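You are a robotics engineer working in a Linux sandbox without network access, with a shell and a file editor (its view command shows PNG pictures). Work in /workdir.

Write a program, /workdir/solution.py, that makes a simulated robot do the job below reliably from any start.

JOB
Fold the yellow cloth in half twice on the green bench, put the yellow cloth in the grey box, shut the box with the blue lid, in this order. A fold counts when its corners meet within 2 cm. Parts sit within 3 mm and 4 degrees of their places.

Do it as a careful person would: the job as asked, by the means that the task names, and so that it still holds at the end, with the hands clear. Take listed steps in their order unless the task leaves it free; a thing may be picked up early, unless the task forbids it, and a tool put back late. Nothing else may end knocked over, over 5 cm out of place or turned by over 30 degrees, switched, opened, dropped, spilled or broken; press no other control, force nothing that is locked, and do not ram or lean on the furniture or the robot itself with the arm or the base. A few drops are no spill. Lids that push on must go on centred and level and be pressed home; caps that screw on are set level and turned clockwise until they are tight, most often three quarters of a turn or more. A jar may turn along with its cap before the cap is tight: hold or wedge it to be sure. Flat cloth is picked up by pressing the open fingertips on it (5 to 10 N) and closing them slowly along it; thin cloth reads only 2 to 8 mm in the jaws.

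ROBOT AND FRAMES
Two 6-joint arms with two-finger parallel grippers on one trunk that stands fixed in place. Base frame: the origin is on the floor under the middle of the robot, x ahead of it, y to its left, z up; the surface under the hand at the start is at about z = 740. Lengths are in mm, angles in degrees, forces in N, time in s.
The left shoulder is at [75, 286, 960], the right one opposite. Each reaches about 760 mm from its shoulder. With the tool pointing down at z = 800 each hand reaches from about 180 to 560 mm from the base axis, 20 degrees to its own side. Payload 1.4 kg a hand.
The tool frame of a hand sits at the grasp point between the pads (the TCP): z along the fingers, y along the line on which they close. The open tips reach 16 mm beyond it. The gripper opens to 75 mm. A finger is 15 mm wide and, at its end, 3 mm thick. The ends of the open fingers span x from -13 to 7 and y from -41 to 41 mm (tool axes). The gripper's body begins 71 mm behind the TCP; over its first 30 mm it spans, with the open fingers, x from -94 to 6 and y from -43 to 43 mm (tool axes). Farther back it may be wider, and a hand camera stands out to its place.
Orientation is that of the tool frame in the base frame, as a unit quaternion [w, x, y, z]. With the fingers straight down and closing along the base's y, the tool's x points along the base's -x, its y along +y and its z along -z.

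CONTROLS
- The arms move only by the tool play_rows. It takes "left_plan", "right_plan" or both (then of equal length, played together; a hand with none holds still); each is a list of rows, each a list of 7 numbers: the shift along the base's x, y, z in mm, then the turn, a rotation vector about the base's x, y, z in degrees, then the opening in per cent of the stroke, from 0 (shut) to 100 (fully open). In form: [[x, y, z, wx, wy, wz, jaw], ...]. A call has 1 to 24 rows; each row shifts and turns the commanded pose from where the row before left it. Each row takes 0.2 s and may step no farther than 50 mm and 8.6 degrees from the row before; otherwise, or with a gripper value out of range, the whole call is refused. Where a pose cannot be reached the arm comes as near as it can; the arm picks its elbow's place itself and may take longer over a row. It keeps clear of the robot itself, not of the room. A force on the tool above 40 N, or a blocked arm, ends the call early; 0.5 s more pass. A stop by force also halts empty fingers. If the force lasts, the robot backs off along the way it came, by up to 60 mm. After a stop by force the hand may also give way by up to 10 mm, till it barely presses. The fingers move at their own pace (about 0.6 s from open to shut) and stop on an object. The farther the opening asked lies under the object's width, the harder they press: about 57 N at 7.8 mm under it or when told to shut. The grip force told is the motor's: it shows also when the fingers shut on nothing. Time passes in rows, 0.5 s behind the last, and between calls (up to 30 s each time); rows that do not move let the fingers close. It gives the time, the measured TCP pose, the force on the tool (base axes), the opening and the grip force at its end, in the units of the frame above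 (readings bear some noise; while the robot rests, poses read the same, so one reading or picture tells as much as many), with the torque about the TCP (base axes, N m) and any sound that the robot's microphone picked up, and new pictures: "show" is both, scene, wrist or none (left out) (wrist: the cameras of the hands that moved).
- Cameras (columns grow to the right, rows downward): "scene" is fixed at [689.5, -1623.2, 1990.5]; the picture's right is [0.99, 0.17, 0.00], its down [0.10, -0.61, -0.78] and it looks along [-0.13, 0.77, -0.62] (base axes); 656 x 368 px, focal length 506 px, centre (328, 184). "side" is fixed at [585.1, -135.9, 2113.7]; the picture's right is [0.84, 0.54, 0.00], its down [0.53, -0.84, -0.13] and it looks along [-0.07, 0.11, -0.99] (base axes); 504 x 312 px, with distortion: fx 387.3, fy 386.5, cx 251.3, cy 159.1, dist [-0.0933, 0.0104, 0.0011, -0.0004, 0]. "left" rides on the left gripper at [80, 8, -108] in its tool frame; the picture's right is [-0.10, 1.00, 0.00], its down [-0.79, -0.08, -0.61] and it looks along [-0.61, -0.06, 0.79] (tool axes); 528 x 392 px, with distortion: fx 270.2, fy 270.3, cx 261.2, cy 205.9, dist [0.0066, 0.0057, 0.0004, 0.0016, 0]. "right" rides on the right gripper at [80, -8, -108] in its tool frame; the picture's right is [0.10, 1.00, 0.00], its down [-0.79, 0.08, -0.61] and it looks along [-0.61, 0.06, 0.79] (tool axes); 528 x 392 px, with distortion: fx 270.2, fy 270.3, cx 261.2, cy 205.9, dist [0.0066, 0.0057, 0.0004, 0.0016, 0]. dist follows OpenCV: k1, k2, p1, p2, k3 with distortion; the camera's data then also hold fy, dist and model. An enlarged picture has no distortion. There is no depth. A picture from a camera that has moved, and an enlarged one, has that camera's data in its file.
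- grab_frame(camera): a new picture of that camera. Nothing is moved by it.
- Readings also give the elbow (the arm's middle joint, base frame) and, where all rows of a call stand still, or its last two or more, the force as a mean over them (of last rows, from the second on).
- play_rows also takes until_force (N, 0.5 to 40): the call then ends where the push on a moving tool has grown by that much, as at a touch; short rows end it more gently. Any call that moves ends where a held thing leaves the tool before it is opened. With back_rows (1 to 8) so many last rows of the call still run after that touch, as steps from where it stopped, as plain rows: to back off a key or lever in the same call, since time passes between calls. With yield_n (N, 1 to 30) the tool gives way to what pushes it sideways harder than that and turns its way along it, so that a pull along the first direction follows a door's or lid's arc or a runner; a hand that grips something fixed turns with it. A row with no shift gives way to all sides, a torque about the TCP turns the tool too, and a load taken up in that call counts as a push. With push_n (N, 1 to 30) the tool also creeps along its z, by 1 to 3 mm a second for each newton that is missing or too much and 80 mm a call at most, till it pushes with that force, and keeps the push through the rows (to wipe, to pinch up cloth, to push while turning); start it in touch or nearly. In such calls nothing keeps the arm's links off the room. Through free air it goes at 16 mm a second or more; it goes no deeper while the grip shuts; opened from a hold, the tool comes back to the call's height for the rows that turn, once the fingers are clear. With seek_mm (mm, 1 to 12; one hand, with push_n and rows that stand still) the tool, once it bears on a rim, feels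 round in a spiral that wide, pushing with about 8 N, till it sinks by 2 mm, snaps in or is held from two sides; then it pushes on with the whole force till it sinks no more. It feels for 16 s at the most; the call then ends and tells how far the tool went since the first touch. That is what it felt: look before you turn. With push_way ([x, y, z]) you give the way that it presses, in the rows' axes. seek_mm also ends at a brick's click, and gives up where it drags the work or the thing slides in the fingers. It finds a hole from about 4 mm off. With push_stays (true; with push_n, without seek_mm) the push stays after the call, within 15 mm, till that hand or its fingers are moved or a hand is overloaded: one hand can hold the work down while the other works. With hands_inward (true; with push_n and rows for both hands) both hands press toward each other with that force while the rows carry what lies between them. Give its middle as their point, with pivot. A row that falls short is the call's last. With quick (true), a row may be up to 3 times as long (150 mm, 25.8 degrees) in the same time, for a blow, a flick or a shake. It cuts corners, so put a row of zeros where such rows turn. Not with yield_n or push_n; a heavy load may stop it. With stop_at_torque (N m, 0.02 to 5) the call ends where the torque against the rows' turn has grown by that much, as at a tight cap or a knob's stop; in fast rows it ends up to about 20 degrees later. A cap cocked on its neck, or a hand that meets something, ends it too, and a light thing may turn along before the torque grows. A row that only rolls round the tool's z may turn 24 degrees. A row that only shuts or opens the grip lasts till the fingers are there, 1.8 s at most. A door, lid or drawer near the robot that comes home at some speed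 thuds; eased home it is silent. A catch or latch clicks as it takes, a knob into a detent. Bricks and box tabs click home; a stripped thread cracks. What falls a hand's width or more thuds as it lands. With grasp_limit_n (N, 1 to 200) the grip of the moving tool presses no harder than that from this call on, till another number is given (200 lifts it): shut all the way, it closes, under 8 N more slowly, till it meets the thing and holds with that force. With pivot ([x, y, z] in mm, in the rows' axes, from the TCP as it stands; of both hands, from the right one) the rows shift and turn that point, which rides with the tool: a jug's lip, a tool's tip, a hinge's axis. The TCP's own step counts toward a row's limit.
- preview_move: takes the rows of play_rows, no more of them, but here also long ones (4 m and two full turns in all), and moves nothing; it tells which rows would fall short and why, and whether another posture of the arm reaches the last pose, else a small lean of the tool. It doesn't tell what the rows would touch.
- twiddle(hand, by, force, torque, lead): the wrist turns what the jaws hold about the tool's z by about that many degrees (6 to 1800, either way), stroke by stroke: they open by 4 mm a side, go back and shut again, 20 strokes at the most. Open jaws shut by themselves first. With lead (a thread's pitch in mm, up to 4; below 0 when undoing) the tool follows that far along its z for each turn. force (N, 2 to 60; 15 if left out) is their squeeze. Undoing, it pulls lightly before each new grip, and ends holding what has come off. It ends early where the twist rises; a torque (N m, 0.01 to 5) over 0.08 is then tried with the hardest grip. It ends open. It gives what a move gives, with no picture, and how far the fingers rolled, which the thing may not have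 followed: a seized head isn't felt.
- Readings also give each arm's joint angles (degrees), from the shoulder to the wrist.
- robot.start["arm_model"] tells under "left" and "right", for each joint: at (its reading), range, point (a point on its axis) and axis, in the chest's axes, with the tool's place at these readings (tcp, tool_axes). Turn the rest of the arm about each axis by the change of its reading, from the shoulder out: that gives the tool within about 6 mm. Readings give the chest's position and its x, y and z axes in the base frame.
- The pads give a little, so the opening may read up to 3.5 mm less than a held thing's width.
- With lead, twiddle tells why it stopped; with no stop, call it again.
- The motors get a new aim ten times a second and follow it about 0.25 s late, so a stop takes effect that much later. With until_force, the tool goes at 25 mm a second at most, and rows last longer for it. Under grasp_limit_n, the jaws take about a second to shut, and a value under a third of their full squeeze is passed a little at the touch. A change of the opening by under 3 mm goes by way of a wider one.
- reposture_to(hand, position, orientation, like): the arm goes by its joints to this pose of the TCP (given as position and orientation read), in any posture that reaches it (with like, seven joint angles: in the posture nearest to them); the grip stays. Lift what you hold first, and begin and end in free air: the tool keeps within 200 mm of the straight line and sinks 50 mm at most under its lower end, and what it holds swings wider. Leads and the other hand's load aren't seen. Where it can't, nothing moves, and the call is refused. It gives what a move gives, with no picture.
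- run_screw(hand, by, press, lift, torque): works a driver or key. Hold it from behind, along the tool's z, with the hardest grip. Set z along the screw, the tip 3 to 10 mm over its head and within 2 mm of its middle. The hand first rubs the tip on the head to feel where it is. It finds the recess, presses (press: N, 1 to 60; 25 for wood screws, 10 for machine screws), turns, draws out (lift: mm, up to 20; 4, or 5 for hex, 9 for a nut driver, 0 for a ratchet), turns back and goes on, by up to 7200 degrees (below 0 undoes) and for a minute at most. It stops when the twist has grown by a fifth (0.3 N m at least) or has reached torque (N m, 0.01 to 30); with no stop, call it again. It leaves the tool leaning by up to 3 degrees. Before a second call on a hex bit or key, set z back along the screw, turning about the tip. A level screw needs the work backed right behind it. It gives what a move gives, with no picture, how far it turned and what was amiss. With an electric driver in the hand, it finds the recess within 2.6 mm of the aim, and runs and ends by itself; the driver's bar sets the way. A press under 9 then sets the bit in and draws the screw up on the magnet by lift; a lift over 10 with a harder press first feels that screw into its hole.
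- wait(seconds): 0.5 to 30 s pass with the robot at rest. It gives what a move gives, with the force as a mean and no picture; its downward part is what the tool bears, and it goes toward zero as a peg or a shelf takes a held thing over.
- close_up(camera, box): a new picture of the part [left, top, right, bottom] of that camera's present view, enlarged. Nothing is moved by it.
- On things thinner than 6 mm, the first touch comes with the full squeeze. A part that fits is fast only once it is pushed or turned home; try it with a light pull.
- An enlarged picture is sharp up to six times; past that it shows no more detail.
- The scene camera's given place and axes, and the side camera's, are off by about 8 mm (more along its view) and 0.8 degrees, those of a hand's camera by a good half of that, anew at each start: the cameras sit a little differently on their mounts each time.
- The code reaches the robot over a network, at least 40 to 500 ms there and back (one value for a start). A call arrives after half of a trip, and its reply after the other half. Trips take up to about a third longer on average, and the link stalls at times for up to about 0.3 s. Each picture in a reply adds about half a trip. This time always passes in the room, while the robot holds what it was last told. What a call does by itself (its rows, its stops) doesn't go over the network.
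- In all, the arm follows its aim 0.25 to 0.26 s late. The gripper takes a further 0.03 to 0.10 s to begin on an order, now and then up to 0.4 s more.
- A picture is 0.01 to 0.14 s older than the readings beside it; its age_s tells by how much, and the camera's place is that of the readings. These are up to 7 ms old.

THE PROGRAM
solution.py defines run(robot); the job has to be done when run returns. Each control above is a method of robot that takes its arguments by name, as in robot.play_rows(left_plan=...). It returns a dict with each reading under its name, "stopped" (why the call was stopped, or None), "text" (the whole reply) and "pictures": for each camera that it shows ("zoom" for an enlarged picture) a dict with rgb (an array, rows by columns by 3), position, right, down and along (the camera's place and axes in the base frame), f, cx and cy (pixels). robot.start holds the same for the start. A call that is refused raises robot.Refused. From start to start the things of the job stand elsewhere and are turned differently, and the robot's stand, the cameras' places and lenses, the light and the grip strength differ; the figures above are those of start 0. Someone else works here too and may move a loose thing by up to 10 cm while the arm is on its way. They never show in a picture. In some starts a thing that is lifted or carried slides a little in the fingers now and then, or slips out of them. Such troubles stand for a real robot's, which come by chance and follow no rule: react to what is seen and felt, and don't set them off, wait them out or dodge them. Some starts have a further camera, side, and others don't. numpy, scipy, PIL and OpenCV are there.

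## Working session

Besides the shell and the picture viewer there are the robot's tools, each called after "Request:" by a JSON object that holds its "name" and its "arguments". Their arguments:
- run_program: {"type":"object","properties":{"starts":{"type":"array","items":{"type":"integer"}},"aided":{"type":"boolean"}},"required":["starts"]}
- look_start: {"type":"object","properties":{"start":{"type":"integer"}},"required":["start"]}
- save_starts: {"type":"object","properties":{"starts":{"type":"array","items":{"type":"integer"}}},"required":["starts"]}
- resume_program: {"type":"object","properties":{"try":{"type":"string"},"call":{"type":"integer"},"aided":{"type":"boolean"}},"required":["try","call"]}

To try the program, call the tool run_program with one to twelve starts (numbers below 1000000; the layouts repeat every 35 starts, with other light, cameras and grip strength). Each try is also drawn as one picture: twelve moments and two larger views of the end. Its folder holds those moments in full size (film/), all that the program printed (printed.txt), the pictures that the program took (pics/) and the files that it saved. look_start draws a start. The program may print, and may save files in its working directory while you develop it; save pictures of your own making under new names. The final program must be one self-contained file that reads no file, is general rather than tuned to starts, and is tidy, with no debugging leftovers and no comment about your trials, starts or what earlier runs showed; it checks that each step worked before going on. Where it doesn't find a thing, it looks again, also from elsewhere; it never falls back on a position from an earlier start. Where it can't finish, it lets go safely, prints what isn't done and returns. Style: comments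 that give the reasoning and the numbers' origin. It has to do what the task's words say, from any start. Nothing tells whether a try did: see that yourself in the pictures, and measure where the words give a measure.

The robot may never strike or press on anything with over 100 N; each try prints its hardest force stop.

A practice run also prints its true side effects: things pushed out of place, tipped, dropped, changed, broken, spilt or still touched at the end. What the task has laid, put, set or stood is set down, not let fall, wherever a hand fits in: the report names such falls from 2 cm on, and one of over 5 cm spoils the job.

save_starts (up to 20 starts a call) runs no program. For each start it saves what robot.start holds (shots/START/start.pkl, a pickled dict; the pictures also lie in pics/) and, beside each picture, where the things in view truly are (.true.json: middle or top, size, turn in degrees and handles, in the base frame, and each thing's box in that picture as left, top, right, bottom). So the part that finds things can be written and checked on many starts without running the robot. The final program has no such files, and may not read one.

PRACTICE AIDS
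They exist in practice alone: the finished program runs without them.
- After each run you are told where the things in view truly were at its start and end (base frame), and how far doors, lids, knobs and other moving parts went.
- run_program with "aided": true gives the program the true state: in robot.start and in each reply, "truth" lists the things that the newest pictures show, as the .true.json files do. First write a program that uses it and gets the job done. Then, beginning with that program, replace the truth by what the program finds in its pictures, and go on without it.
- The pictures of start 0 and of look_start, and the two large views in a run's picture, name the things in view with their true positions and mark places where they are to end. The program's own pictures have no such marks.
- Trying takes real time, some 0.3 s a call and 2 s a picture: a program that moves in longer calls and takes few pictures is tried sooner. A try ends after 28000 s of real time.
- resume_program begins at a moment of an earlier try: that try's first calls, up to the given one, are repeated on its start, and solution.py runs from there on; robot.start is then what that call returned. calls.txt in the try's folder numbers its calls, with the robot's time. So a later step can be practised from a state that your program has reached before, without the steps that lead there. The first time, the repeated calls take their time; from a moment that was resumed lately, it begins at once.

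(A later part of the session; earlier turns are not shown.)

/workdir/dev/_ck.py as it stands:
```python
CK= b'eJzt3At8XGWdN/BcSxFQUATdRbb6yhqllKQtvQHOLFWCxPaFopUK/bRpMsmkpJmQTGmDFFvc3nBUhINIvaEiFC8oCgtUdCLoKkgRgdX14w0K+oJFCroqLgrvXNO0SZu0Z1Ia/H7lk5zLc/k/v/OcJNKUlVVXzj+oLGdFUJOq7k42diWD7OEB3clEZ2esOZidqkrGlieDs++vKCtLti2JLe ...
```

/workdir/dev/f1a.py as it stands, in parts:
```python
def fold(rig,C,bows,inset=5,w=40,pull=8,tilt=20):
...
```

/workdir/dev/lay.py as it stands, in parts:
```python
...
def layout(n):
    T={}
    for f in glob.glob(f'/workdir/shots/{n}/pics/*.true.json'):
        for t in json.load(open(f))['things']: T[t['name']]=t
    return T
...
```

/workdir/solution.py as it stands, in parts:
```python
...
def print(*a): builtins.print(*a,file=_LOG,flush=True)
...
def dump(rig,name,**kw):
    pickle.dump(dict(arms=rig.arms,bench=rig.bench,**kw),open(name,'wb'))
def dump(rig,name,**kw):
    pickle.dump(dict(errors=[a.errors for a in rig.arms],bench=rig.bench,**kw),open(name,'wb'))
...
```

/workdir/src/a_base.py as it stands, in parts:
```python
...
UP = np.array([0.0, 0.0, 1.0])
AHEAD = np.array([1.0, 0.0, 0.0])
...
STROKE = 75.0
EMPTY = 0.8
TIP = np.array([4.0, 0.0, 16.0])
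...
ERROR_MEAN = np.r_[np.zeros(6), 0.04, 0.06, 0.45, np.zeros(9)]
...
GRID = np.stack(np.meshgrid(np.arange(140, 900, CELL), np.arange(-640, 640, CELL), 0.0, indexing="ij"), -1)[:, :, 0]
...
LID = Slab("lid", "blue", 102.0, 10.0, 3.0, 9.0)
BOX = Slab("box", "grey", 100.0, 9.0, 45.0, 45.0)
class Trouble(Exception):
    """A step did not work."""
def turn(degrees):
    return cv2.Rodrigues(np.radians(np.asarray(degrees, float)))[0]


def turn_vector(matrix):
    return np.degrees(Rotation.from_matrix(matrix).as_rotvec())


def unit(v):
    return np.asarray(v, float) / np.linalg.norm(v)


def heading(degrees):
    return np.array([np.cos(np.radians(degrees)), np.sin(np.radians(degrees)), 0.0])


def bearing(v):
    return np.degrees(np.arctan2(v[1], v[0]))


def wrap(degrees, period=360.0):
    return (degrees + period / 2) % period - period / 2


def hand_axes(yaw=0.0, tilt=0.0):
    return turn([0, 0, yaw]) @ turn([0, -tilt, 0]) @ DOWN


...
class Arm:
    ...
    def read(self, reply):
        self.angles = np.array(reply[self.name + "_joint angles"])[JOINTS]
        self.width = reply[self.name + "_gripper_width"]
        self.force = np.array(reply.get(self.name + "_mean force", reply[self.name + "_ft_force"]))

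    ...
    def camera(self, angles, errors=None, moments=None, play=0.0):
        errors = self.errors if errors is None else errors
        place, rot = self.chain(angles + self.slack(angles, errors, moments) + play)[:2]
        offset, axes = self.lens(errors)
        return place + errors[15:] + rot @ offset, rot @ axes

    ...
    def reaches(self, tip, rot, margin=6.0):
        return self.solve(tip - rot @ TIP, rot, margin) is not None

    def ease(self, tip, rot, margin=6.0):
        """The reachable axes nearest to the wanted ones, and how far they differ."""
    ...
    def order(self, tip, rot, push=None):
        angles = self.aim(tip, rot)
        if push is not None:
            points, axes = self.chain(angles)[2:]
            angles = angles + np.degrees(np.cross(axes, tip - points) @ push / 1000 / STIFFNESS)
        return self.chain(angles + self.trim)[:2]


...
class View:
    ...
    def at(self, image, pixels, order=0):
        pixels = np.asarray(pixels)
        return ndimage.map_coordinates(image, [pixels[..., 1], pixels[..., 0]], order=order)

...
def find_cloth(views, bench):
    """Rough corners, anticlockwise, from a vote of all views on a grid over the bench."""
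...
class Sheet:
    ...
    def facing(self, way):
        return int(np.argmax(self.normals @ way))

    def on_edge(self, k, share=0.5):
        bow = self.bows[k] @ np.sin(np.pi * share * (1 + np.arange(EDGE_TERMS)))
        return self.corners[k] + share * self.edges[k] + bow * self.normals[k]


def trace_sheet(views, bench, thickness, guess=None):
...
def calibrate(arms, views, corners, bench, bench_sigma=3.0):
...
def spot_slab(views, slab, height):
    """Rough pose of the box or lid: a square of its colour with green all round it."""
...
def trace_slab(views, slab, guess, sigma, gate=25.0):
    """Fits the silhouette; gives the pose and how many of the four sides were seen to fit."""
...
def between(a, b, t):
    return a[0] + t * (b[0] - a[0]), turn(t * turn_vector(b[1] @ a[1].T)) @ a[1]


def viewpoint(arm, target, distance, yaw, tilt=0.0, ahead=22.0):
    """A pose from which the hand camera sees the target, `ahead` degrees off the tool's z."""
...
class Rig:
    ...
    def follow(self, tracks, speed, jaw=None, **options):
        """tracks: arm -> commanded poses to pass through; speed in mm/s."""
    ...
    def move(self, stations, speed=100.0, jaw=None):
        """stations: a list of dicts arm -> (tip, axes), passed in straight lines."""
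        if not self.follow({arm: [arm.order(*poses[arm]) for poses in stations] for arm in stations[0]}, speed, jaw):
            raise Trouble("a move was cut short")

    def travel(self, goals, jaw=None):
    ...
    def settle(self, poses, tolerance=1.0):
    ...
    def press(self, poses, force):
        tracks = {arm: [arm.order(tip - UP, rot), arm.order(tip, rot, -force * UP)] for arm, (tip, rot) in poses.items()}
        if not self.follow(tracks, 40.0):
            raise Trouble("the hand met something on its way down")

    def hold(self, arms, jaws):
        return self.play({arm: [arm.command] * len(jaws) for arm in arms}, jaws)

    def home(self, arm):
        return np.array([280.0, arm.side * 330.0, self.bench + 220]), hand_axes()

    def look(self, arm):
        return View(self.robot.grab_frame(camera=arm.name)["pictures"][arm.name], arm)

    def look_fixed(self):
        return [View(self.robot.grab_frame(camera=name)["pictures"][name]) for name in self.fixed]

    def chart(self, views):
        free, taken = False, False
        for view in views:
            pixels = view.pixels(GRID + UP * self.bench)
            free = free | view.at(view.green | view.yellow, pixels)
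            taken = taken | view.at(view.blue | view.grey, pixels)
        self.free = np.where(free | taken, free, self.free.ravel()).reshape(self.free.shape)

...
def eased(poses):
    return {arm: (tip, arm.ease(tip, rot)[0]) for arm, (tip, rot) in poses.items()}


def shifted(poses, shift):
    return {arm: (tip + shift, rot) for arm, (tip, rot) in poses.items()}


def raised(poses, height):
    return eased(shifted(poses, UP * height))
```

```bash
cd /workdir; cat > src/b_job.py <<'EOF'
# (forward, outward, distance, yaw, tilt, ahead)
SURVEY = [(0, 120, 380, -10, 0, 18), (0, 60, 330, -95, 0, 20), (60, 130, 260, 45, -10, 15),
          (40, 90, 230, -25, 20, 31), (-90, 160, 260, -50, 0, 15)]
SEARCH = [(400, 150), (600, 150), (400, 400), (600, 400)]
DRAG = 30.0

Fold = namedtuple("Fold", "opening inset pull lean thickness")
FIRST = Fold(40.0, 5.0, 8.0, 20.0, 1.5)
SECOND = Fold(50.0, 6.0, 4.0, 50.0, 10.0)


def view_from(rig, goals):
    goals = {arm: goal for arm, goal in goals.items() if goal is not None}
    if goals:
        rig.travel(goals, STROKE)
    return [rig.look(arm) for arm in goals]


def search(rig, finder):
    """Looks all over the bench till the finder gives something."""
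    views = rig.look_fixed()
    for x, y in SEARCH:
        found = finder(views)
        if found is not None:
            return found
        views += view_from(rig, {arm: viewpoint(arm, np.array([x, arm.side * y, rig.bench]), 400, 0) for arm in rig.arms})
    return finder(views)


def survey(rig):
    for _ in range(3):
        corners = search(rig, lambda views: find_cloth(views, rig.bench))
        if corners is None:
            raise Trouble("the cloth is not to be seen")
        views = []
        for forward, outward, distance, yaw, tilt, ahead in SURVEY:
            views += view_from(rig, {arm: viewpoint(arm, corners.mean(axis=0) + [forward, arm.side * outward, 0],
                                                    distance, arm.side * yaw, tilt, ahead) for arm in rig.arms})
        corners = find_cloth(views, rig.bench)
        if corners is None:
            continue
        sheet, agreed = calibrate(rig.arms, views, corners, rig.bench)
        if agreed:
            rig.bench = sheet.middle[2]
            for view in views:
                view.place, view.axes = view.arm.camera(view.angles)
            rig.chart(views)
            rig.places = {"cloth": sheet.middle}
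            for slab in (BOX, LID):
                pose = spot_slab(views, slab, rig.bench + slab.top)
                rig.places[slab.name] = None if pose is None else pose[0]
            return sheet
        for arm in rig.arms:
            arm.errors = ERROR_MEAN.copy()
    raise Trouble("the pictures of the cloth do not agree")


def inspect(rig, thickness):
    for _ in range(3):
        middle = rig.places["cloth"]
        views = view_from(rig, {arm: viewpoint(arm, middle + [0, arm.side * 90, 0], 350, -65 * arm.side, ahead=19) for arm in rig.arms})
        rig.chart(views)
        sheet = trace_sheet(views, rig.bench, thickness)
        if sheet is None:
            corners = search(rig, lambda views: find_cloth(views, rig.bench))
            if corners is None:
                break
            rig.places["cloth"] = corners.mean(axis=0)
            continue
        rig.places["cloth"] = sheet.middle
        note("inspect", np.round(sheet.corners[:, :2]).tolist(), sheet.lengths); draw(rig, views, sheet, "inspect")  #D
        if np.linalg.norm(sheet.middle - middle) < 50:
            return sheet
    raise Trouble("the cloth is not to be seen")


def pair(rig, middle, angle, span, tilts, lean=0.0):
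    across = heading(angle + 90)
    return {arm: (middle + arm.side * span / 2 * across, turn(-lean * across) @ hand_axes(angle - 90 * arm.side, tilt))
            for arm, tilt in zip(rig.arms, tilts)}


def fold_line(sheet, fold, loose):
    angle = 0.0 if fold is FIRST else wrap(bearing(sheet.edges[sheet.facing(loose)]), 180)
    left = sheet.facing(heading(angle + 90))
    edges = [left, (left + 2) % 4]
    lead = edges if fold is FIRST else [sheet.facing(loose)]
    across = unit(sum(sheet.normals[k] * (1 if k == left else -1) for k in lead))
    along = np.cross(across, UP)
    through = np.mean([sheet.corners[k] + sheet.edges[k] / 2 for k in lead], axis=0)
    ends = [sheet.on_edge(k, (through - sheet.corners[k]) @ along / (sheet.edges[k] @ along)) for k in edges]
    middle = (ends[0] + ends[1]) / 2
    return middle + along * ((through - middle) @ along) + UP, bearing(along), (ends[0] - ends[1]) @ across - 2 * fold.inset


def pinch_tilts(rig, fold, middle, angle, span, spare=0.0):
    if fold is FIRST:
        choices = [(15, 15), (24, 15), (15, 24), (24, 24)]
    else:
        choices = [(15, 30), (10, 35), (22, 24)] if angle < 0 else [(30, 15), (35, 10), (24, 22)]
    for tilts in choices:
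        if all(arm.reaches(tip + 8 * UP + spare * unit((tip - arm.base) * [1, 1, 0]), rot, 4.0)
               for arm, (tip, rot) in pair(rig, middle, angle, span, tilts).items()):
            return np.array(tilts, float)
    return None


def laying(site, way, size, fold):
    """Places of the fold line and shares of the lean, from hanging free to lying with its middle at the site."""
    drop = (size - fold.opening) / 2
    end = site + way * (drop - size / 4)
    return [(end - back * way + high * UP, share) for back, high, share in (
        (drop + DRAG + 10, drop + 15, 0.5), (drop + DRAG - 5, drop - 8, 0.6), (DRAG + 20, 30, 1), (DRAG, 20, 1), (0, 16, 1))]


def strip_site(rig, size):
    room, sites = rig.room(), []
    for angle in (-55, -45, -35, 35, 45, 55):
        ahead, across = heading(angle), heading(angle + 90)
        rim = np.array([a * ahead * size / 4 + b * across * size / 2 for a in (-1, 0, 1) for b in np.linspace(-1, 1, 7)])
        for x in range(340, 560, 10):
            for y in range(-140, 150, 10):
                site = np.array([x, y, rig.bench])
                margin = min(room(site + rim).min(), room(site + DRAG * ahead + rim).min() + 10)
                if margin > -30 and pinch_tilts(rig, SECOND, site, wrap(angle + 90, 180), size / 2, 12) is not None:
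                    sites.append((2 * max(0, 20 - margin) + 0.5 * abs(abs(angle) - 45) + 0.1 * math.hypot(x - 420, y), angle, site))
    best = np.inf, None, None
    for cost, angle, site in sorted(sites, key=lambda choice: choice[0])[:60]:
        cost += max(arm.ease(*pose)[1] for place, share in laying(site, -heading(angle), size, FIRST)[::4]
                    for arm, pose in pair(rig, place, angle, size, (15, 15), share * FIRST.lean).items())
        if cost < best[0]:
            best = cost, site, angle
    note("strip site", best)  #D
    if best[1] is None:
        raise Trouble("there is no room to lay the cloth")
    return best[1:]


def packet_site(rig, size):
    room, box = rig.room(), rig.places["box"]
    rim = np.array([[a, b, 0] for a in (-1, 0, 1, 1.4) for b in (-1, 0, 1)]) * size / 4
    clear = -30 if box is None else max(-30, box[1] + BOX.half + 230)
    sites = [np.array([x, y, rig.bench]) for x in range(380, 520, 10) for y in range(-120, 110, 10)]
    return min(sites, key=lambda site: 3 * max(0, 25 - room(site + rim).min()) + math.hypot(site[0] - 440, site[1] - clear)), 0.0


def draw_near(rig, sheet, fold, loose):
    """Pulls the cloth by its near edge to where both hands reach the fold line."""
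    room, (middle, angle, span) = rig.room(), fold_line(sheet, fold, loose)
    rim = np.array([sheet.on_edge(k, share) for k in range(4) for share in np.linspace(0, 1, 7)])
    shifts = [np.array([x, y, 0.0]) for x in range(-250, 10, 10) for y in range(-150, 160, 10)]
    shifts.sort(key=lambda shift: math.hypot(shift[0], 2 * shift[1]) + 5 * max(0, 15 - room(rim + shift).min()))
    shift = next((shift for shift in shifts if pinch_tilts(rig, fold, middle + shift, angle, span, 20) is not None), None)
    if shift is None:
        raise Trouble("the cloth cannot be brought within reach")
    note("draw near", shift)  #D
    near = sheet.facing(-AHEAD)
    poses = {arm: (sheet.on_edge(near, 0.5 - 0.37 * arm.side) - 15 * sheet.normals[near] + UP, hand_axes(0, 25)) for arm in rig.arms}
    rig.travel(raised(poses, 80), 25)
    rig.move([raised(poses, 7)], 70)
    rig.press(poses, 5)
    rig.follow({arm: [arm.order(tip + t * shift, rot, -5 * UP) for t in np.linspace(0.2, 1, 5)] for arm, (tip, rot) in poses.items()}, 50)
    poses = shifted(poses, shift)
    rig.move([poses, raised(poses, 80)], 70)
    rig.places["cloth"] = sheet.middle + shift


def lies_still(views, sheet):
    points = np.array([sheet.on_edge(k, share) - 9 * sheet.normals[k] + 2 * UP for k in range(4) for share in np.linspace(0.1, 0.9, 9)])
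    return sum(view.at(view.green, view.pixels(points)).sum() for view in views) < 3


def extent(view, start, way):
    """How far the cloth reaches from a point along a way, or None where its end is hidden."""
    steps = np.arange(40, 200, 1.0)
    pixels = view.pixels(start + np.outer(steps, way))
    yellow, green = view.at(view.yellow, pixels), view.at(view.green, pixels)
    if not yellow.any():
        return None
    last = np.nonzero(yellow)[0].max()
    return steps[last] if green[last:last + 12].any() else None


def pinch(rig, sheet, grips, opening, force):
    arms = list(grips)
    rig.move([raised(grips, 60), shifted(grips, 7 * UP)], 80, opening)
    rig.settle(shifted(grips, 7 * UP))
    if not lies_still([rig.look(arm) for arm in arms], sheet):
        raise Trouble("the cloth has been moved")
    rig.press(grips, force)
    show(rig, "press", arms, grips)  #D
    rig.hold(arms, list(np.linspace(opening, 0, 2 + int(opening / 6))[1:]) + [0, 0])
    show(rig, "shut", arms, grips)  #D
    if min(arm.width for arm in arms) < EMPTY:
        unpinch(rig, grips, opening, force)
        raise Trouble("the fingers shut on nothing")


def unpinch(rig, grips, opening, force):
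    rig.press(grips, force)
    rig.hold(list(grips), list(np.linspace(0, opening + 8, 8)[1:]) + [opening + 8])
    rig.move([grips, raised(grips, 60)], 70)


def carry(rig, stations, speed):
    rig.move([eased(poses) for poses in stations], speed)
    show(rig, "carry", list(stations[0]), stations[-1])  #D
    if min(arm.width for arm in stations[0]) < EMPTY:
        raise Trouble("the cloth slipped out of the fingers")


def release(rig, poses):
    rig.hold(list(poses), [5, 10, 16, 16])
    back = {arm: (tip - 35 * rot[:, 2], rot) for arm, (tip, rot) in eased(poses).items()}
    rig.move([eased(back), raised(back, 70)], 70)


def fold_cloth(rig, sheet, fold, loose, size):
    """Lifts the cloth by both ends of the fold line and lays it down doubled; gives the way its loose ends point."""
    middle, angle, span = fold_line(sheet, fold, loose)
    tilts = pinch_tilts(rig, fold, middle, angle, span, 4)
    if tilts is None:
        draw_near(rig, sheet, fold, loose)
        return None
    site, final = strip_site(rig, size) if fold is FIRST else packet_site(rig, size)
    rig.travel(raised(pair(rig, middle, angle, span + 30, tilts), 100), fold.opening)
    views = [rig.look(arm) for arm in rig.arms]
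    if not lies_still(views, sheet):
        raise Trouble("the cloth has been moved")
    sheet = trace_sheet(views, rig.bench, fold.thickness, sheet.corners)
    middle, angle, span = fold_line(sheet, fold, loose)
    note("fold", np.round(sheet.corners[:, :2]).tolist(), sheet.lengths, middle, angle, span, tilts, site, final)  #D
    grips = pair(rig, middle, angle, span, tilts)
    pinch(rig, sheet, grips, fold.opening, 7.0)
    for arm in rig.arms:
        view = rig.look(arm)
        start = arm.tip() * [1, 1, 0] + UP * (rig.bench + 2) - 14 * arm.side * heading(angle + 90)
        note("extent", arm.name, [extent(view, start, sign * heading(angle)) for sign in (1, -1)]); keep(view.rgb, "shut")  #D
        arm.trim = np.zeros(6)
    rig.move([grips], 80)
    stations = laying(site, -heading(final), size, fold)
    top, last = stations[0][0][2] - middle[2], np.full(2, tilts.mean())
    carry(rig, [pair(rig, middle + high * UP, angle, span + fold.pull, tilts) for high in (15, 60, 100, top)], 70)
    for arm in rig.arms: snap(rig, arm, "lift")  #D
    start = middle + top * UP
    carry(rig, [pair(rig, start + t * (stations[0][0] - start) + 35 * math.sin(math.pi * t) ** 0.5 * UP, angle + t * (final - angle),
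                     span + fold.pull, tilts + t * (last - tilts), t * fold.lean / 2) for t in (0.15, 0.5, 0.85, 1.0)], 90)
    rig.places["cloth"] = site
    path = [pair(rig, place, final, span + fold.pull, last, share * fold.lean) for place, share in stations[1:]]
    carry(rig, path, 50)
    release(rig, path[-1])
    return heading(final)


def shape(sheet, size):
    short, long = np.sort([sheet.lengths[::2].mean(), sheet.lengths[1::2].mean()]) / size
    if short > 0.92:
        return 0
    if 0.42 < short < 0.56 and long > 0.92:
        return 1
    if 0.42 < short and long < 0.57:
        return 2
    return None


def locate(rig, slab, arm, height=None):
    """The box or lid as one hand's camera sees it from above."""
    height = rig.bench + slab.top if height is None else height
    for _ in range(4):
        place = rig.places[slab.name]
        if place is None:
            pose = search(rig, lambda views: spot_slab(views, slab, height))
            if pose is None:
                break
            place = pose[0]
        views = view_from(rig, {arm: viewpoint(arm, place, 310, 0, -10, 21)})
        for view in views: keep(view.rgb, "locate")  #D
        pose = spot_slab(views, slab, height) if views else None
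        rig.places[slab.name] = None if pose is None else pose[0]
        if pose is not None and np.linalg.norm(pose[0] - place) < 40:
            pose, sides = trace_slab(views, slab, pose, [10, 10, 1.5, 0.2, 0.2, 5])
            if sides >= 3:
                rig.chart(views)
                rig.places[slab.name] = pose[0]
                return pose
    raise Trouble(f"the {slab.name} is not to be seen")


def pack(rig, packet, loose, size):
    arm, opening, bite, tilt = rig.right, 50.0, 40.0, 10.0
    rig.travel({rig.left: rig.home(rig.left)})
    box = locate(rig, BOX, arm)

    def scoop(sheet):
        spine = sheet.facing(-loose)
        inward = unit(sheet.normals[(spine + 2) % 4] - sheet.normals[spine])
        tip = sheet.on_edge(spine) + inward * (bite - opening / 2)
        along = np.cross(UP, inward)
        return tip + along * ((sheet.middle - tip) @ along) + 3 * UP, bearing(inward)

    tip, angle = scoop(packet)
    rig.travel(raised({arm: (tip - 60 * heading(angle + 90), hand_axes(angle + 90, -10))}, 120), opening)
    views = [rig.look(arm)]
    if not lies_still(views, packet):
        raise Trouble("the cloth has been moved")
    draw(rig, views, packet, "pack")  #D
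    pinch(rig, packet, {arm: (tip, hand_axes(angle + 90, tilt))}, opening, 6.0)
    snap(rig, arm, "scoop")  #D
    arm.trim = np.zeros(6)

    def held(place, yaw, lean):
        return {arm: (place, turn(-lean * heading(yaw + 90)) @ hand_axes(yaw + 90, tilt))}

    rig.move([held(tip, angle, 0)], 80)
    carry(rig, [held(tip + forward * heading(angle) + high * UP, angle, lean)
                for forward, high, lean in ((15, 50, 0), (60, 150, 10), (60, 200, 10))], 70)
    snap(rig, arm, "hang")  #D
    yaw = wrap(bearing(box[1][:, 0]), 90)
    floor = box[0] - UP * (BOX.depth - 4)
    path = [held(floor + forward * heading(yaw) + high * UP, yaw, lean)
            for forward, high, lean in ((120, 200, 20), (120, 150, 20), (60, 140, 25), (0, 90, 25), (-30, 35, 25), (-48, 14, 20))]
    carry(rig, path[:1], 110)
    snap(rig, arm, "over")  #D
    carry(rig, path[1:], 50)
    rig.hold([arm], [5, 10, 14, 14])
    rig.move([raised(path[-1], 25), raised(path[-1], 100)], 60)
    return box


def knob_grip(lid, yaw, tilt):
    rot = turn(np.degrees(np.cross(UP, lid[1][:, 2]))) @ hand_axes(yaw, tilt)
    return lid[0] + 14.5 * lid[1][:, 2] + rot @ (TIP - [-1, 0, 7]), rot


def carried(grip, lid, goal):
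    """The hand pose that brings the lid, held with this grip, to the goal."""
    change = goal[1] @ lid[1].T
    return goal[0] + change @ (grip[0] - lid[0]), change @ grip[1]


def plan_lid(arm, lid, goal, aligned):
    best = np.inf, None, None
    own = wrap(bearing(lid[1][:, 0]), 90)
    for yaw in (own + np.arange(-90, 91, 90) if aligned else np.arange(-90, 91, 15)):
        for tilt in range(5, 45, 5):
            grip = knob_grip(lid, yaw, tilt)
            for quarter in range(4):
                end = goal[0], turn(UP * 90 * quarter) @ goal[1]
                twist = abs(wrap(bearing(end[1][:, 0]) - bearing(lid[1][:, 0])))
                cost = tilt + 0.1 * twist + 0.1 * abs(yaw)
                poses = grip, carried(grip, lid, end)
                if cost < best[0] and all(arm.reaches(tip + UP * high, rot, 8.0) for tip, rot in poses for high in (0, 65)):
                    best = cost, (yaw, tilt), end
    return best[1:]


def take_lid(rig, arm, lid, yaw, tilt):
    grip = {arm: knob_grip(lid, yaw, tilt)}
    rig.travel(raised(grip, 90), 55)
    rig.move([shifted(grip, 35 * UP)], 70)
    lid, sides = trace_slab([rig.look(arm)], LID, lid, [5, 5, 1, 0.3, 0.3, 3])
    if sides < 2:
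        raise Trouble("the lid has been moved")
    grip = {arm: knob_grip(lid, yaw, tilt)}
    rig.move([shifted(grip, 3 * UP)], 50)
    rig.settle(grip, 1.5)
    rig.hold([arm], [40, 30, 20, 10, 10])
    show(rig, "knob", [arm], grip)  #D
    if not 15 < arm.width < 35:
        raise Trouble("the fingers missed the knob")
    in_hand = (arm.tip(), arm.pose()[1]), lid
    arm.trim = np.zeros(6)
    rig.move([shifted(grip, 20 * UP)], 40)
    return lid_in_hand(rig, arm, in_hand)


def lid_in_hand(rig, arm, in_hand):
    """Where the held lid is now; gives the hand's pose and the lid's."""
    if not 15 < arm.width < 35:
        raise Trouble("the lid slipped out of the fingers")
    hand = arm.tip(), arm.pose()[1]
    view = rig.look(arm)
    keep(view.rgb, "held"); note("expect", carried(in_hand[1], in_hand[0], hand)[0])  #D
    lid, sides = trace_slab([view], LID, carried(in_hand[1], in_hand[0], hand), [3, 3, 1.5, 1, 1, 3])
    return hand, lid


def drop_lid(rig, arm):
    rig.hold([arm], [28, 34, 42, 50, 50])
    arm.trim = np.zeros(6)
    hand = {arm: (arm.tip(), arm.pose()[1])}
    rig.move([raised(hand, 40), raised(hand, 90)], 70)


def relay(rig, lid):
    arm, room = rig.left, rig.room()
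    rim = np.array([[a, b, 0] for a in (-1, 0, 1) for b in (-1, 0, 1)]) * LID.half
    sites = [np.array([x, y, rig.bench + LID.top]) for x in range(340, 500, 10) for y in range(-80, 90, 10)]
    site = min(sites, key=lambda site: 3 * max(0, 25 - room(site + rim).min()) + math.hypot(site[0] - 400, site[1]))
    grip, goal = plan_lid(arm, lid, (site, np.eye(3)), False)
    note("relay", site, grip)  #D
    if grip is None:
        raise Trouble("the lid is out of reach")
    hand, lid = take_lid(rig, arm, lid, *grip)
    over = goal[0] + 18 * UP, goal[1]
    rig.move([{arm: carried(hand, lid, between(lid, over, t))} for t in (0.25, 0.5, 0.75, 1)], 100)
    rig.places["lid"] = site
    hand, lid = lid_in_hand(rig, arm, (hand, lid))
    poses = {arm: carried(hand, lid, goal)}
    rig.move([shifted(poses, 3 * UP)], 40)
    rig.press(poses, 3)
    show(rig, "set", [arm], poses)  #D
    rig.move([poses], 40)
    drop_lid(rig, arm)


def put_on(rig, lid, box, grip, goal):
    arm = rig.right
    hand, lid = take_lid(rig, arm, lid, *grip)
    over = goal[0] + 16 * UP, goal[1]
    high = np.r_[lid[0][:2], max(lid[0][2], over[0][2])], lid[1]
    rig.move([{arm: carried(hand, lid, high)}], 60)
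    underside(rig, high[0])  #D
    rig.move([{arm: carried(hand, lid, between(high, over, t))} for t in (0.25, 0.5, 0.75, 1)], 100)
    hand, lid = lid_in_hand(rig, arm, (hand, lid))
    poses = {arm: carried(hand, lid, goal)}
    rig.move([shifted(poses, 10 * UP)], 30)
    rig.settle(shifted(poses, 10 * UP), 0.7)
    truth(rig, "above")  #D
    rig.press(poses, 5)
    show(rig, "seat", [arm], poses); truth(rig, "seat")  #D
    rig.move([poses], 40)
    drop_lid(rig, arm)
    rig.places["lid"] = goal[0]


def shut(rig):
    rig.travel({rig.right: rig.home(rig.right)})
    relay(rig, locate(rig, LID, rig.left))
    rig.travel({rig.left: rig.home(rig.left)})
    box = locate(rig, BOX, rig.right)
    lid = locate(rig, LID, rig.right)
    grip, goal = plan_lid(rig.right, lid, (box[0] + UP * LID.depth, box[1]), True)
    note("put on", grip)  #D
    put_on(rig, lid, box, grip, goal)
    locate(rig, LID, rig.right, goal[0][2])


def let_go(rig):
    for arm in rig.arms:
        arm.trim = np.zeros(6)
    rig.hold(rig.arms, [10, 20, 30])
    rig.move([raised({arm: (arm.tip(), arm.pose()[1]) for arm in rig.arms}, 80)], 70)


def run(robot):
    rig = Rig(robot)
    begin(rig)  #D
    sheet = survey(rig)
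    size, loose = sheet.lengths.mean(), AHEAD
    for _ in range(7):
        try:
            folds = shape(sheet, size)
            note("== state", folds, rig.reply["time_s"]); checkpoint(rig, f"s{folds}", sheet=(sheet.corners, sheet.bows), loose=loose, size=size); corner_views(rig, sheet, folds, loose)  #D
            if folds is None:
                print("not done")
                return
            if folds == 2:
                pack(rig, sheet, loose, size)
                break
            pointing = fold_cloth(rig, sheet, (FIRST, SECOND)[folds], loose, size)
            loose = loose if pointing is None else pointing
        except Trouble as trouble:
            note("TROUBLE", trouble)  #D
            let_go(rig)
        sheet = inspect(rig, 10.0)
    box_view(rig); checkpoint(rig, "in")  #D
    shut(rig)
    rig.travel({arm: rig.home(arm) for arm in rig.arms})
    truth(rig, "end")  #D
EOF
cat > src/dbg.py <<'EOF'


import pickle, builtins, time
np.set_printoptions(precision=1,suppress=True,linewidth=220,legacy='1.25')
_LOG=open('log.txt','w'); _N=[0]; _T={}
def note(*a): builtins.print(*[round(float(x),2) if isinstance(x,(float,np.floating)) else x for x in a],file=_LOG,flush=True)
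def keep(rgb,tag):
    _N[0]+=1; cv2.imwrite(f'z{_N[0]:02d}_{tag}.png',rgb[...,::-1])
def snap(rig,arm,tag):
    v=rig.look(arm); keep(v.rgb,tag+'_'+arm.name[0]); return v
def show(rig,tag,arms=None,goal=None):
    for a in arms or rig.arms:
        g=''
        if goal: G=goal[a]; g=('err',a.tip()-G[0],turn_vector(a.pose()[1]@G[1].T))
        note(tag,a.name[0],rig.reply['time_s'],a.tip(),*g,'F',a.force,'w',a.width)
def zoom(rig,cam,P,mm,tag=''):
    p=rig.start0['pictures'][cam]
    c=View(p).pixels(P)[0]; r=mm*p['f']/np.linalg.norm(np.array(P)-p['position']); h,w=p['rgb'].shape[:2]
    rr=rig.robot.close_up(camera=cam,box=[int(max(0,c[0]-r)),int(max(0,c[1]-r*.7)),int(min(w,c[0]+r)),int(min(h,c[1]+r*.7))])
    keep(rr['pictures']['zoom']['rgb'],tag)
def truth(rig,tag):
    r=rig.robot.grab_frame(camera='right')
    for t in r.get('truth',[]):
        if t['name'] in('blue lid','grey box'): note('  truth',tag,t['name'],t['centre'],t['yaw'],t['tilt'],t['foot_top_z'])
class Counter:
    def __init__(s,robot): s._r=robot; s.n=0; s.t=0
    def __getattr__(s,k):
        v=getattr(s._r,k)
        if callable(v) and k!='Refused':
            def f(**kw):
                s.n+=1; r=v(**kw); s.t=r.get('time_s',s.t)
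                for t in r.get('truth',[]):
                    if 'centre' in t:
                        o=_T.get(t['name'])
                        if o is None or np.linalg.norm(np.array(o)-t['centre'])>(1.5 if t['name']=='grey box' else 8):
                            note('  [moved]',s.n,s.t,t['name'],t['centre'],t.get('yaw','')); _T[t['name']]=t['centre']
                snd=[l for l in r.get('text','').split('\n') if 'sound' in l or 'heard' in l]
                if snd: note('  [sound]',s.n,s.t,snd)
                return r
            return f
        return v
def begin(rig):
    rig.start0=rig.robot.start; rig.robot=Counter(rig.robot); note('cameras',rig.fixed)
def checkpoint(rig,name,**kw):
    rig.hold(rig.arms[:1],[rig.arms[0].jaw])
    st={k:v for k,v in rig.start0.items()}; st['pictures']={c:{k:(v if k!='rgb' else np.zeros_like(v)) for k,v in p.items()} for c,p in st['pictures'].items()}
    pickle.dump(dict(start=st,arms=[(a.errors,a.command,a.jaw) for a in rig.arms],bench=rig.bench,free=rig.free,places=rig.places,n=rig.robot.n,kw=kw),open(f'{name}_{rig.robot.n}.ck','wb'))
    note('CHECKPOINT',name,'call',rig.robot.n)
def resume(robot):
    import base64,zlib,types
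    d=pickle.loads(zlib.decompress(base64.b64decode(CK)))
    rig=Rig(types.SimpleNamespace(start=d['start'])); rig.robot=Counter(robot); rig.robot.n=d['n']; rig.bench=d['bench']; rig.reply=robot.start
    rig.start0=d['start']; rig.free=d['free']; rig.places=d['places']
    for a,(e,c,j) in zip(rig.arms,d['arms']): a.errors,a.command,a.jaw=e,c,j; a.read(robot.start)
    return rig,d['kw']
def draw(rig,views,sheet,tag,marks=(),size=220):
    c=sheet.middle; g=np.stack(np.meshgrid(np.arange(size,-size,-1.),np.arange(size,-size,-1.),2.0,indexing='ij'),-1)[:,:,0]+c
    for v in views:
        px=v.pixels(g).reshape(2*size,2*size,2).astype(np.float32)
        im=cv2.remap(v.rgb,px[...,0],px[...,1],cv2.INTER_CUBIC)
        P=lambda p:(int(size-(p[1]-c[1])),int(size-(p[0]-c[0])))
        for k in range(4):
            for t in np.linspace(0,1,21): cv2.circle(im,P(sheet.on_edge(k,t)),1,(255,0,0),-1)
        for m in marks: cv2.circle(im,P(m),3,(0,0,255),-1)
        keep(im,tag+'_'+(v.arm.name[0] if v.arm else 'f'))
def closeup(rig,arm,P,tag,z=3,half=45):
    v=View(rig.start0['pictures'][arm.name],arm); c=v.pixels(P)[0]
    r=half*1.5*v.focal/np.linalg.norm(P-v.place)
    box=[int(max(0,c[0]-r)),int(max(0,c[1]-r)),int(min(528,c[0]+r)),int(min(392,c[1]+r))]
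    if box[2]-box[0]<20 or box[3]-box[1]<20: return
    pic=rig.robot.close_up(camera=arm.name,box=box)['pictures']['zoom']; w=View(pic,arm)
    ax=np.arange(half,-half,-.2); g=np.stack(np.meshgrid(ax,ax,z,indexing='ij'),-1)[:,:,0]+P
    px=w.pixels(g).reshape(len(ax),len(ax),2).astype(np.float32); im=cv2.remap(w.rgb,px[...,0],px[...,1],cv2.INTER_CUBIC)
    im[25::50,::6]=255; im[::6,25::50]=255; keep(im,tag)
def corner_views(rig,sheet,folds,loose):
    if not folds: return
    k=sheet.facing(loose)
    for P in (sheet.corners[k],sheet.corners[(k+1)%4]):
        closeup(rig,rig.left if P[1]>sheet.middle[1] else rig.right,P,f'corner{folds}')
def box_view(rig):
    a=rig.right; B=rig.places['box']
    rig.travel({a:viewpoint(a,B+[30,0,0],290,0,-10,19)},75); snap(rig,a,'inbox')
    for s in (-1,1): closeup(rig,a,B+[65,s*65,-41],'cornerbox')
def underside(rig,P):
    pass
EOF
cat > dev/b.sh <<'EOF'
cd /workdir
if [ -n "$1" ]; then python3 -c "
import base64,zlib,sys
print('CK=',base64.b64encode(zlib.compress(open('$1','rb').read())))" > dev/_ck.py; cat src/a_base.py src/b_job.py src/dbg.py dev/_ck.py $2 > solution.py
else cat src/a_base.py src/b_job.py src/dbg.py > solution.py; fi
python3 -m py_compile solution.py; python3 -m pyflakes solution.py 2>/dev/null | grep -v "multiple\|unused"; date
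EOF
bash dev/b.sh
cat > dev/t_plan.py <<'EOF'
import os; os.chdir('/tmp')
exec(open('/workdir/solution.py').read())
import sys,time,types; sys.path.insert(0,'/workdir/dev'); from lay import *
note=lambda *a:None
for n in range(0,35):
    T=layout(n); rig=Rig(types.SimpleNamespace(start=start(n)))
    f=GRID[...,0]>T['green bench']['top'][0]-359
    for k in ('grey box','blue lid'):
        l=(GRID-T[k]['centre'])@turn([0,0,T[k]['yaw']]); f&=np.abs(l[...,:2]).max(-1)>105
    rig.free=f; t=time.time(); rig.places={'box':np.array(T['grey box']['centre'])}
    b=strip_site(rig,303)
    views=[View(p) for k,p in start(n)['pictures'].items() if k in('scene',)]
    sp=[spot_slab(views,s,740+s.top) for s in (BOX,LID)]
    err=[None if p is None else round(np.linalg.norm((p[0]-T[k]['centre'])[:2])) for p,k in zip(sp,('grey box','blue lid'))]
    lid=np.array([*T['blue lid']['centre'][:2],749.]),turn(UP*T['blue lid']['yaw'])
    site=np.array([max(400,T['green bench']['top'][0]-359+127),0,749.])
    g=plan_lid(rig.left,lid,(site,np.eye(3)),False)[0]
    g2=plan_lid(rig.right,(site,np.eye(3)),(np.array([*T['grey box']['centre'][:2],788.]),np.eye(3)),True)[0]
    print(n,T['green bench']['top'][0]-359,b,packet_site(rig,303)[0],err,g,g2,round(time.time()-t,1))
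EOF
python3 dev/t_plan.py
```

```text
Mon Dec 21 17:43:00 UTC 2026
0 190.0 (array([390.,  10., 740.]), -45) [440.  10. 740.] [82, 74] (0, 5) (0.0, 5) 3.5
1 240.0 (array([410., -60., 740.]), 35) [440. -30. 740.] [3, 2] (0, 5) (0.0, 5) 2.9
2 190.0 (array([390.,  10., 740.]), -45) [440. -30. 740.] [38, 47] (0, 5) (0.0, 5) 4.1
3 190.0 (array([390.,  10., 740.]), -45) [440.  10. 740.] [20, 24] (0, 5) (0.0, 5) 4.0
4 190.0 (array([390.,  10., 740.]), -45) [440.  10. 740.] [37, 44] (0, 5) (0.0, 5) 4.1
5 290.0 (array([470., -20., 740.]), -45) [440.  10. 740.] [11, 9] (0, 5) (0.0, 5) 2.3
6 290.0 (array([470., -20., 740.]), -45) [440. -30. 740.] [16, 3] (0, 25) (0.0, 5) 3.1
7 290.0 (array([470., -30., 740.]), -45) [440. -30. 740.] [6, 78] (0, 5) (0.0, 5) 2.6
8 290.0 (array([470., -20., 740.]), -45) [440. -30. 740.] [4, 5] (0, 10) (0.0, 5) 3.1
9 190.0 (array([380.,   0., 740.]), -45) [440.  10. 740.] [23, 7] (0, 5) (0.0, 5) 2.7
10 190.0 (array([380.,   0., 740.]), -45) [440. -30. 740.] [55, 12] (0, 5) (0.0, 5) 2.8
11 190.0 (array([390.,  10., 740.]), -45) [440. -30. 740.] [9, 14] (0, 5) (0.0, 5) 3.4
12 240.0 (array([420., -20., 740.]), 45) [440.  10. 740.] [12, 63] (0, 5) (0.0, 5) 3.0
13 240.0 (array([420., -20., 740.]), 45) [440.  10. 740.] [22, 14] (0, 5) (0.0, 5) 2.9
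14 190.0 (array([390.,  10., 740.]), -45) [440. -30. 740.] [55, 47] (0, 5) (0.0, 5) 3.8
15 240.0 (array([420., -20., 740.]), 45) [440.  10. 740.] [64, 12] (0, 5) (0.0, 5) 2.5
16 190.0 (array([400., -40., 740.]), 45) [440. -30. 740.] [16, 6] (0, 5) (0.0, 5) 2.9
17 340.0 (array([510., -80., 740.]), -55) [440. -30. 740.] [38, 11] (0, 5) (0.0, 10) 2.0
18 290.0 (array([470., -70., 740.]), -45) [440. -30. 740.] [27, 30] (15, 5) (0.0, 5) 1.9
19 290.0 (array([470., -20., 740.]), -45) [440. -30. 740.] [13, 17] (0, 5) (0.0, 5) 2.9
20 190.0 (array([390.,  10., 740.]), -45) [440.  10. 740.] [41, 15] (0, 5) (0.0, 5) 3.8
21 240.0 (array([410.,   0., 740.]), -35) [440.  10. 740.] [16, 13] (0, 5) (0.0, 5) 2.8
22 190.0 (array([410.,  10., 740.]), -45) [440. -30. 740.] [7, 14] (0, 5) (0.0, 5) 2.7
23 190.0 (array([390.,  10., 740.]), -45) [440. -30. 740.] [402, 17] (0, 5) (0.0, 5) 3.4
24 240.0 (array([420., -20., 740.]), 45) [440.  10. 740.] [45, 36] (0, 25) (0.0, 5) 3.2
25 240.0 (array([420., -20., 740.]), 45) [440.  10. 740.] [44, 9] (0, 5) (0.0, 5) 3.3
26 290.0 (array([500., -60., 740.]), -55) [440. -30. 740.] [41, 26] (0, 5) (0.0, 5) 2.4
27 340.0 (array([510.,  80., 740.]), 55) [440.  60. 740.] [17, 29] (0, 10) (0.0, 10) 2.2
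28 340.0 (array([510.,  80., 740.]), 55) [440.  60. 740.] [3, 8] (0, 15) (0.0, 10) 2.1
29 190.0 (array([390.,  10., 740.]), -45) [440. -30. 740.] [46, 36] (0, 5) (0.0, 5) 3.3
30 240.0 (array([410., -10., 740.]), 35) [440.  10. 740.] [2, 33] (0, 5) (0.0, 5) 2.5
31 240.0 (array([410., -10., 740.]), 35) [440.  10. 740.] [14, 9] (0, 5) (0.0, 5) 2.2
32 240.0 (array([420., -20., 740.]), 45) [440. -30. 740.] [16, 7] (0, 5) (0.0, 5) 2.8
33 240.0 (array([420., -20., 740.]), 45) [440.  10. 740.] [15, 20] (0, 5) (0.0, 5) 2.7
34 290.0 (array([470., -20., 740.]), -45) [440. -30. 740.] [31, 1] (0, 15) (0.0, 5) 2.4
```

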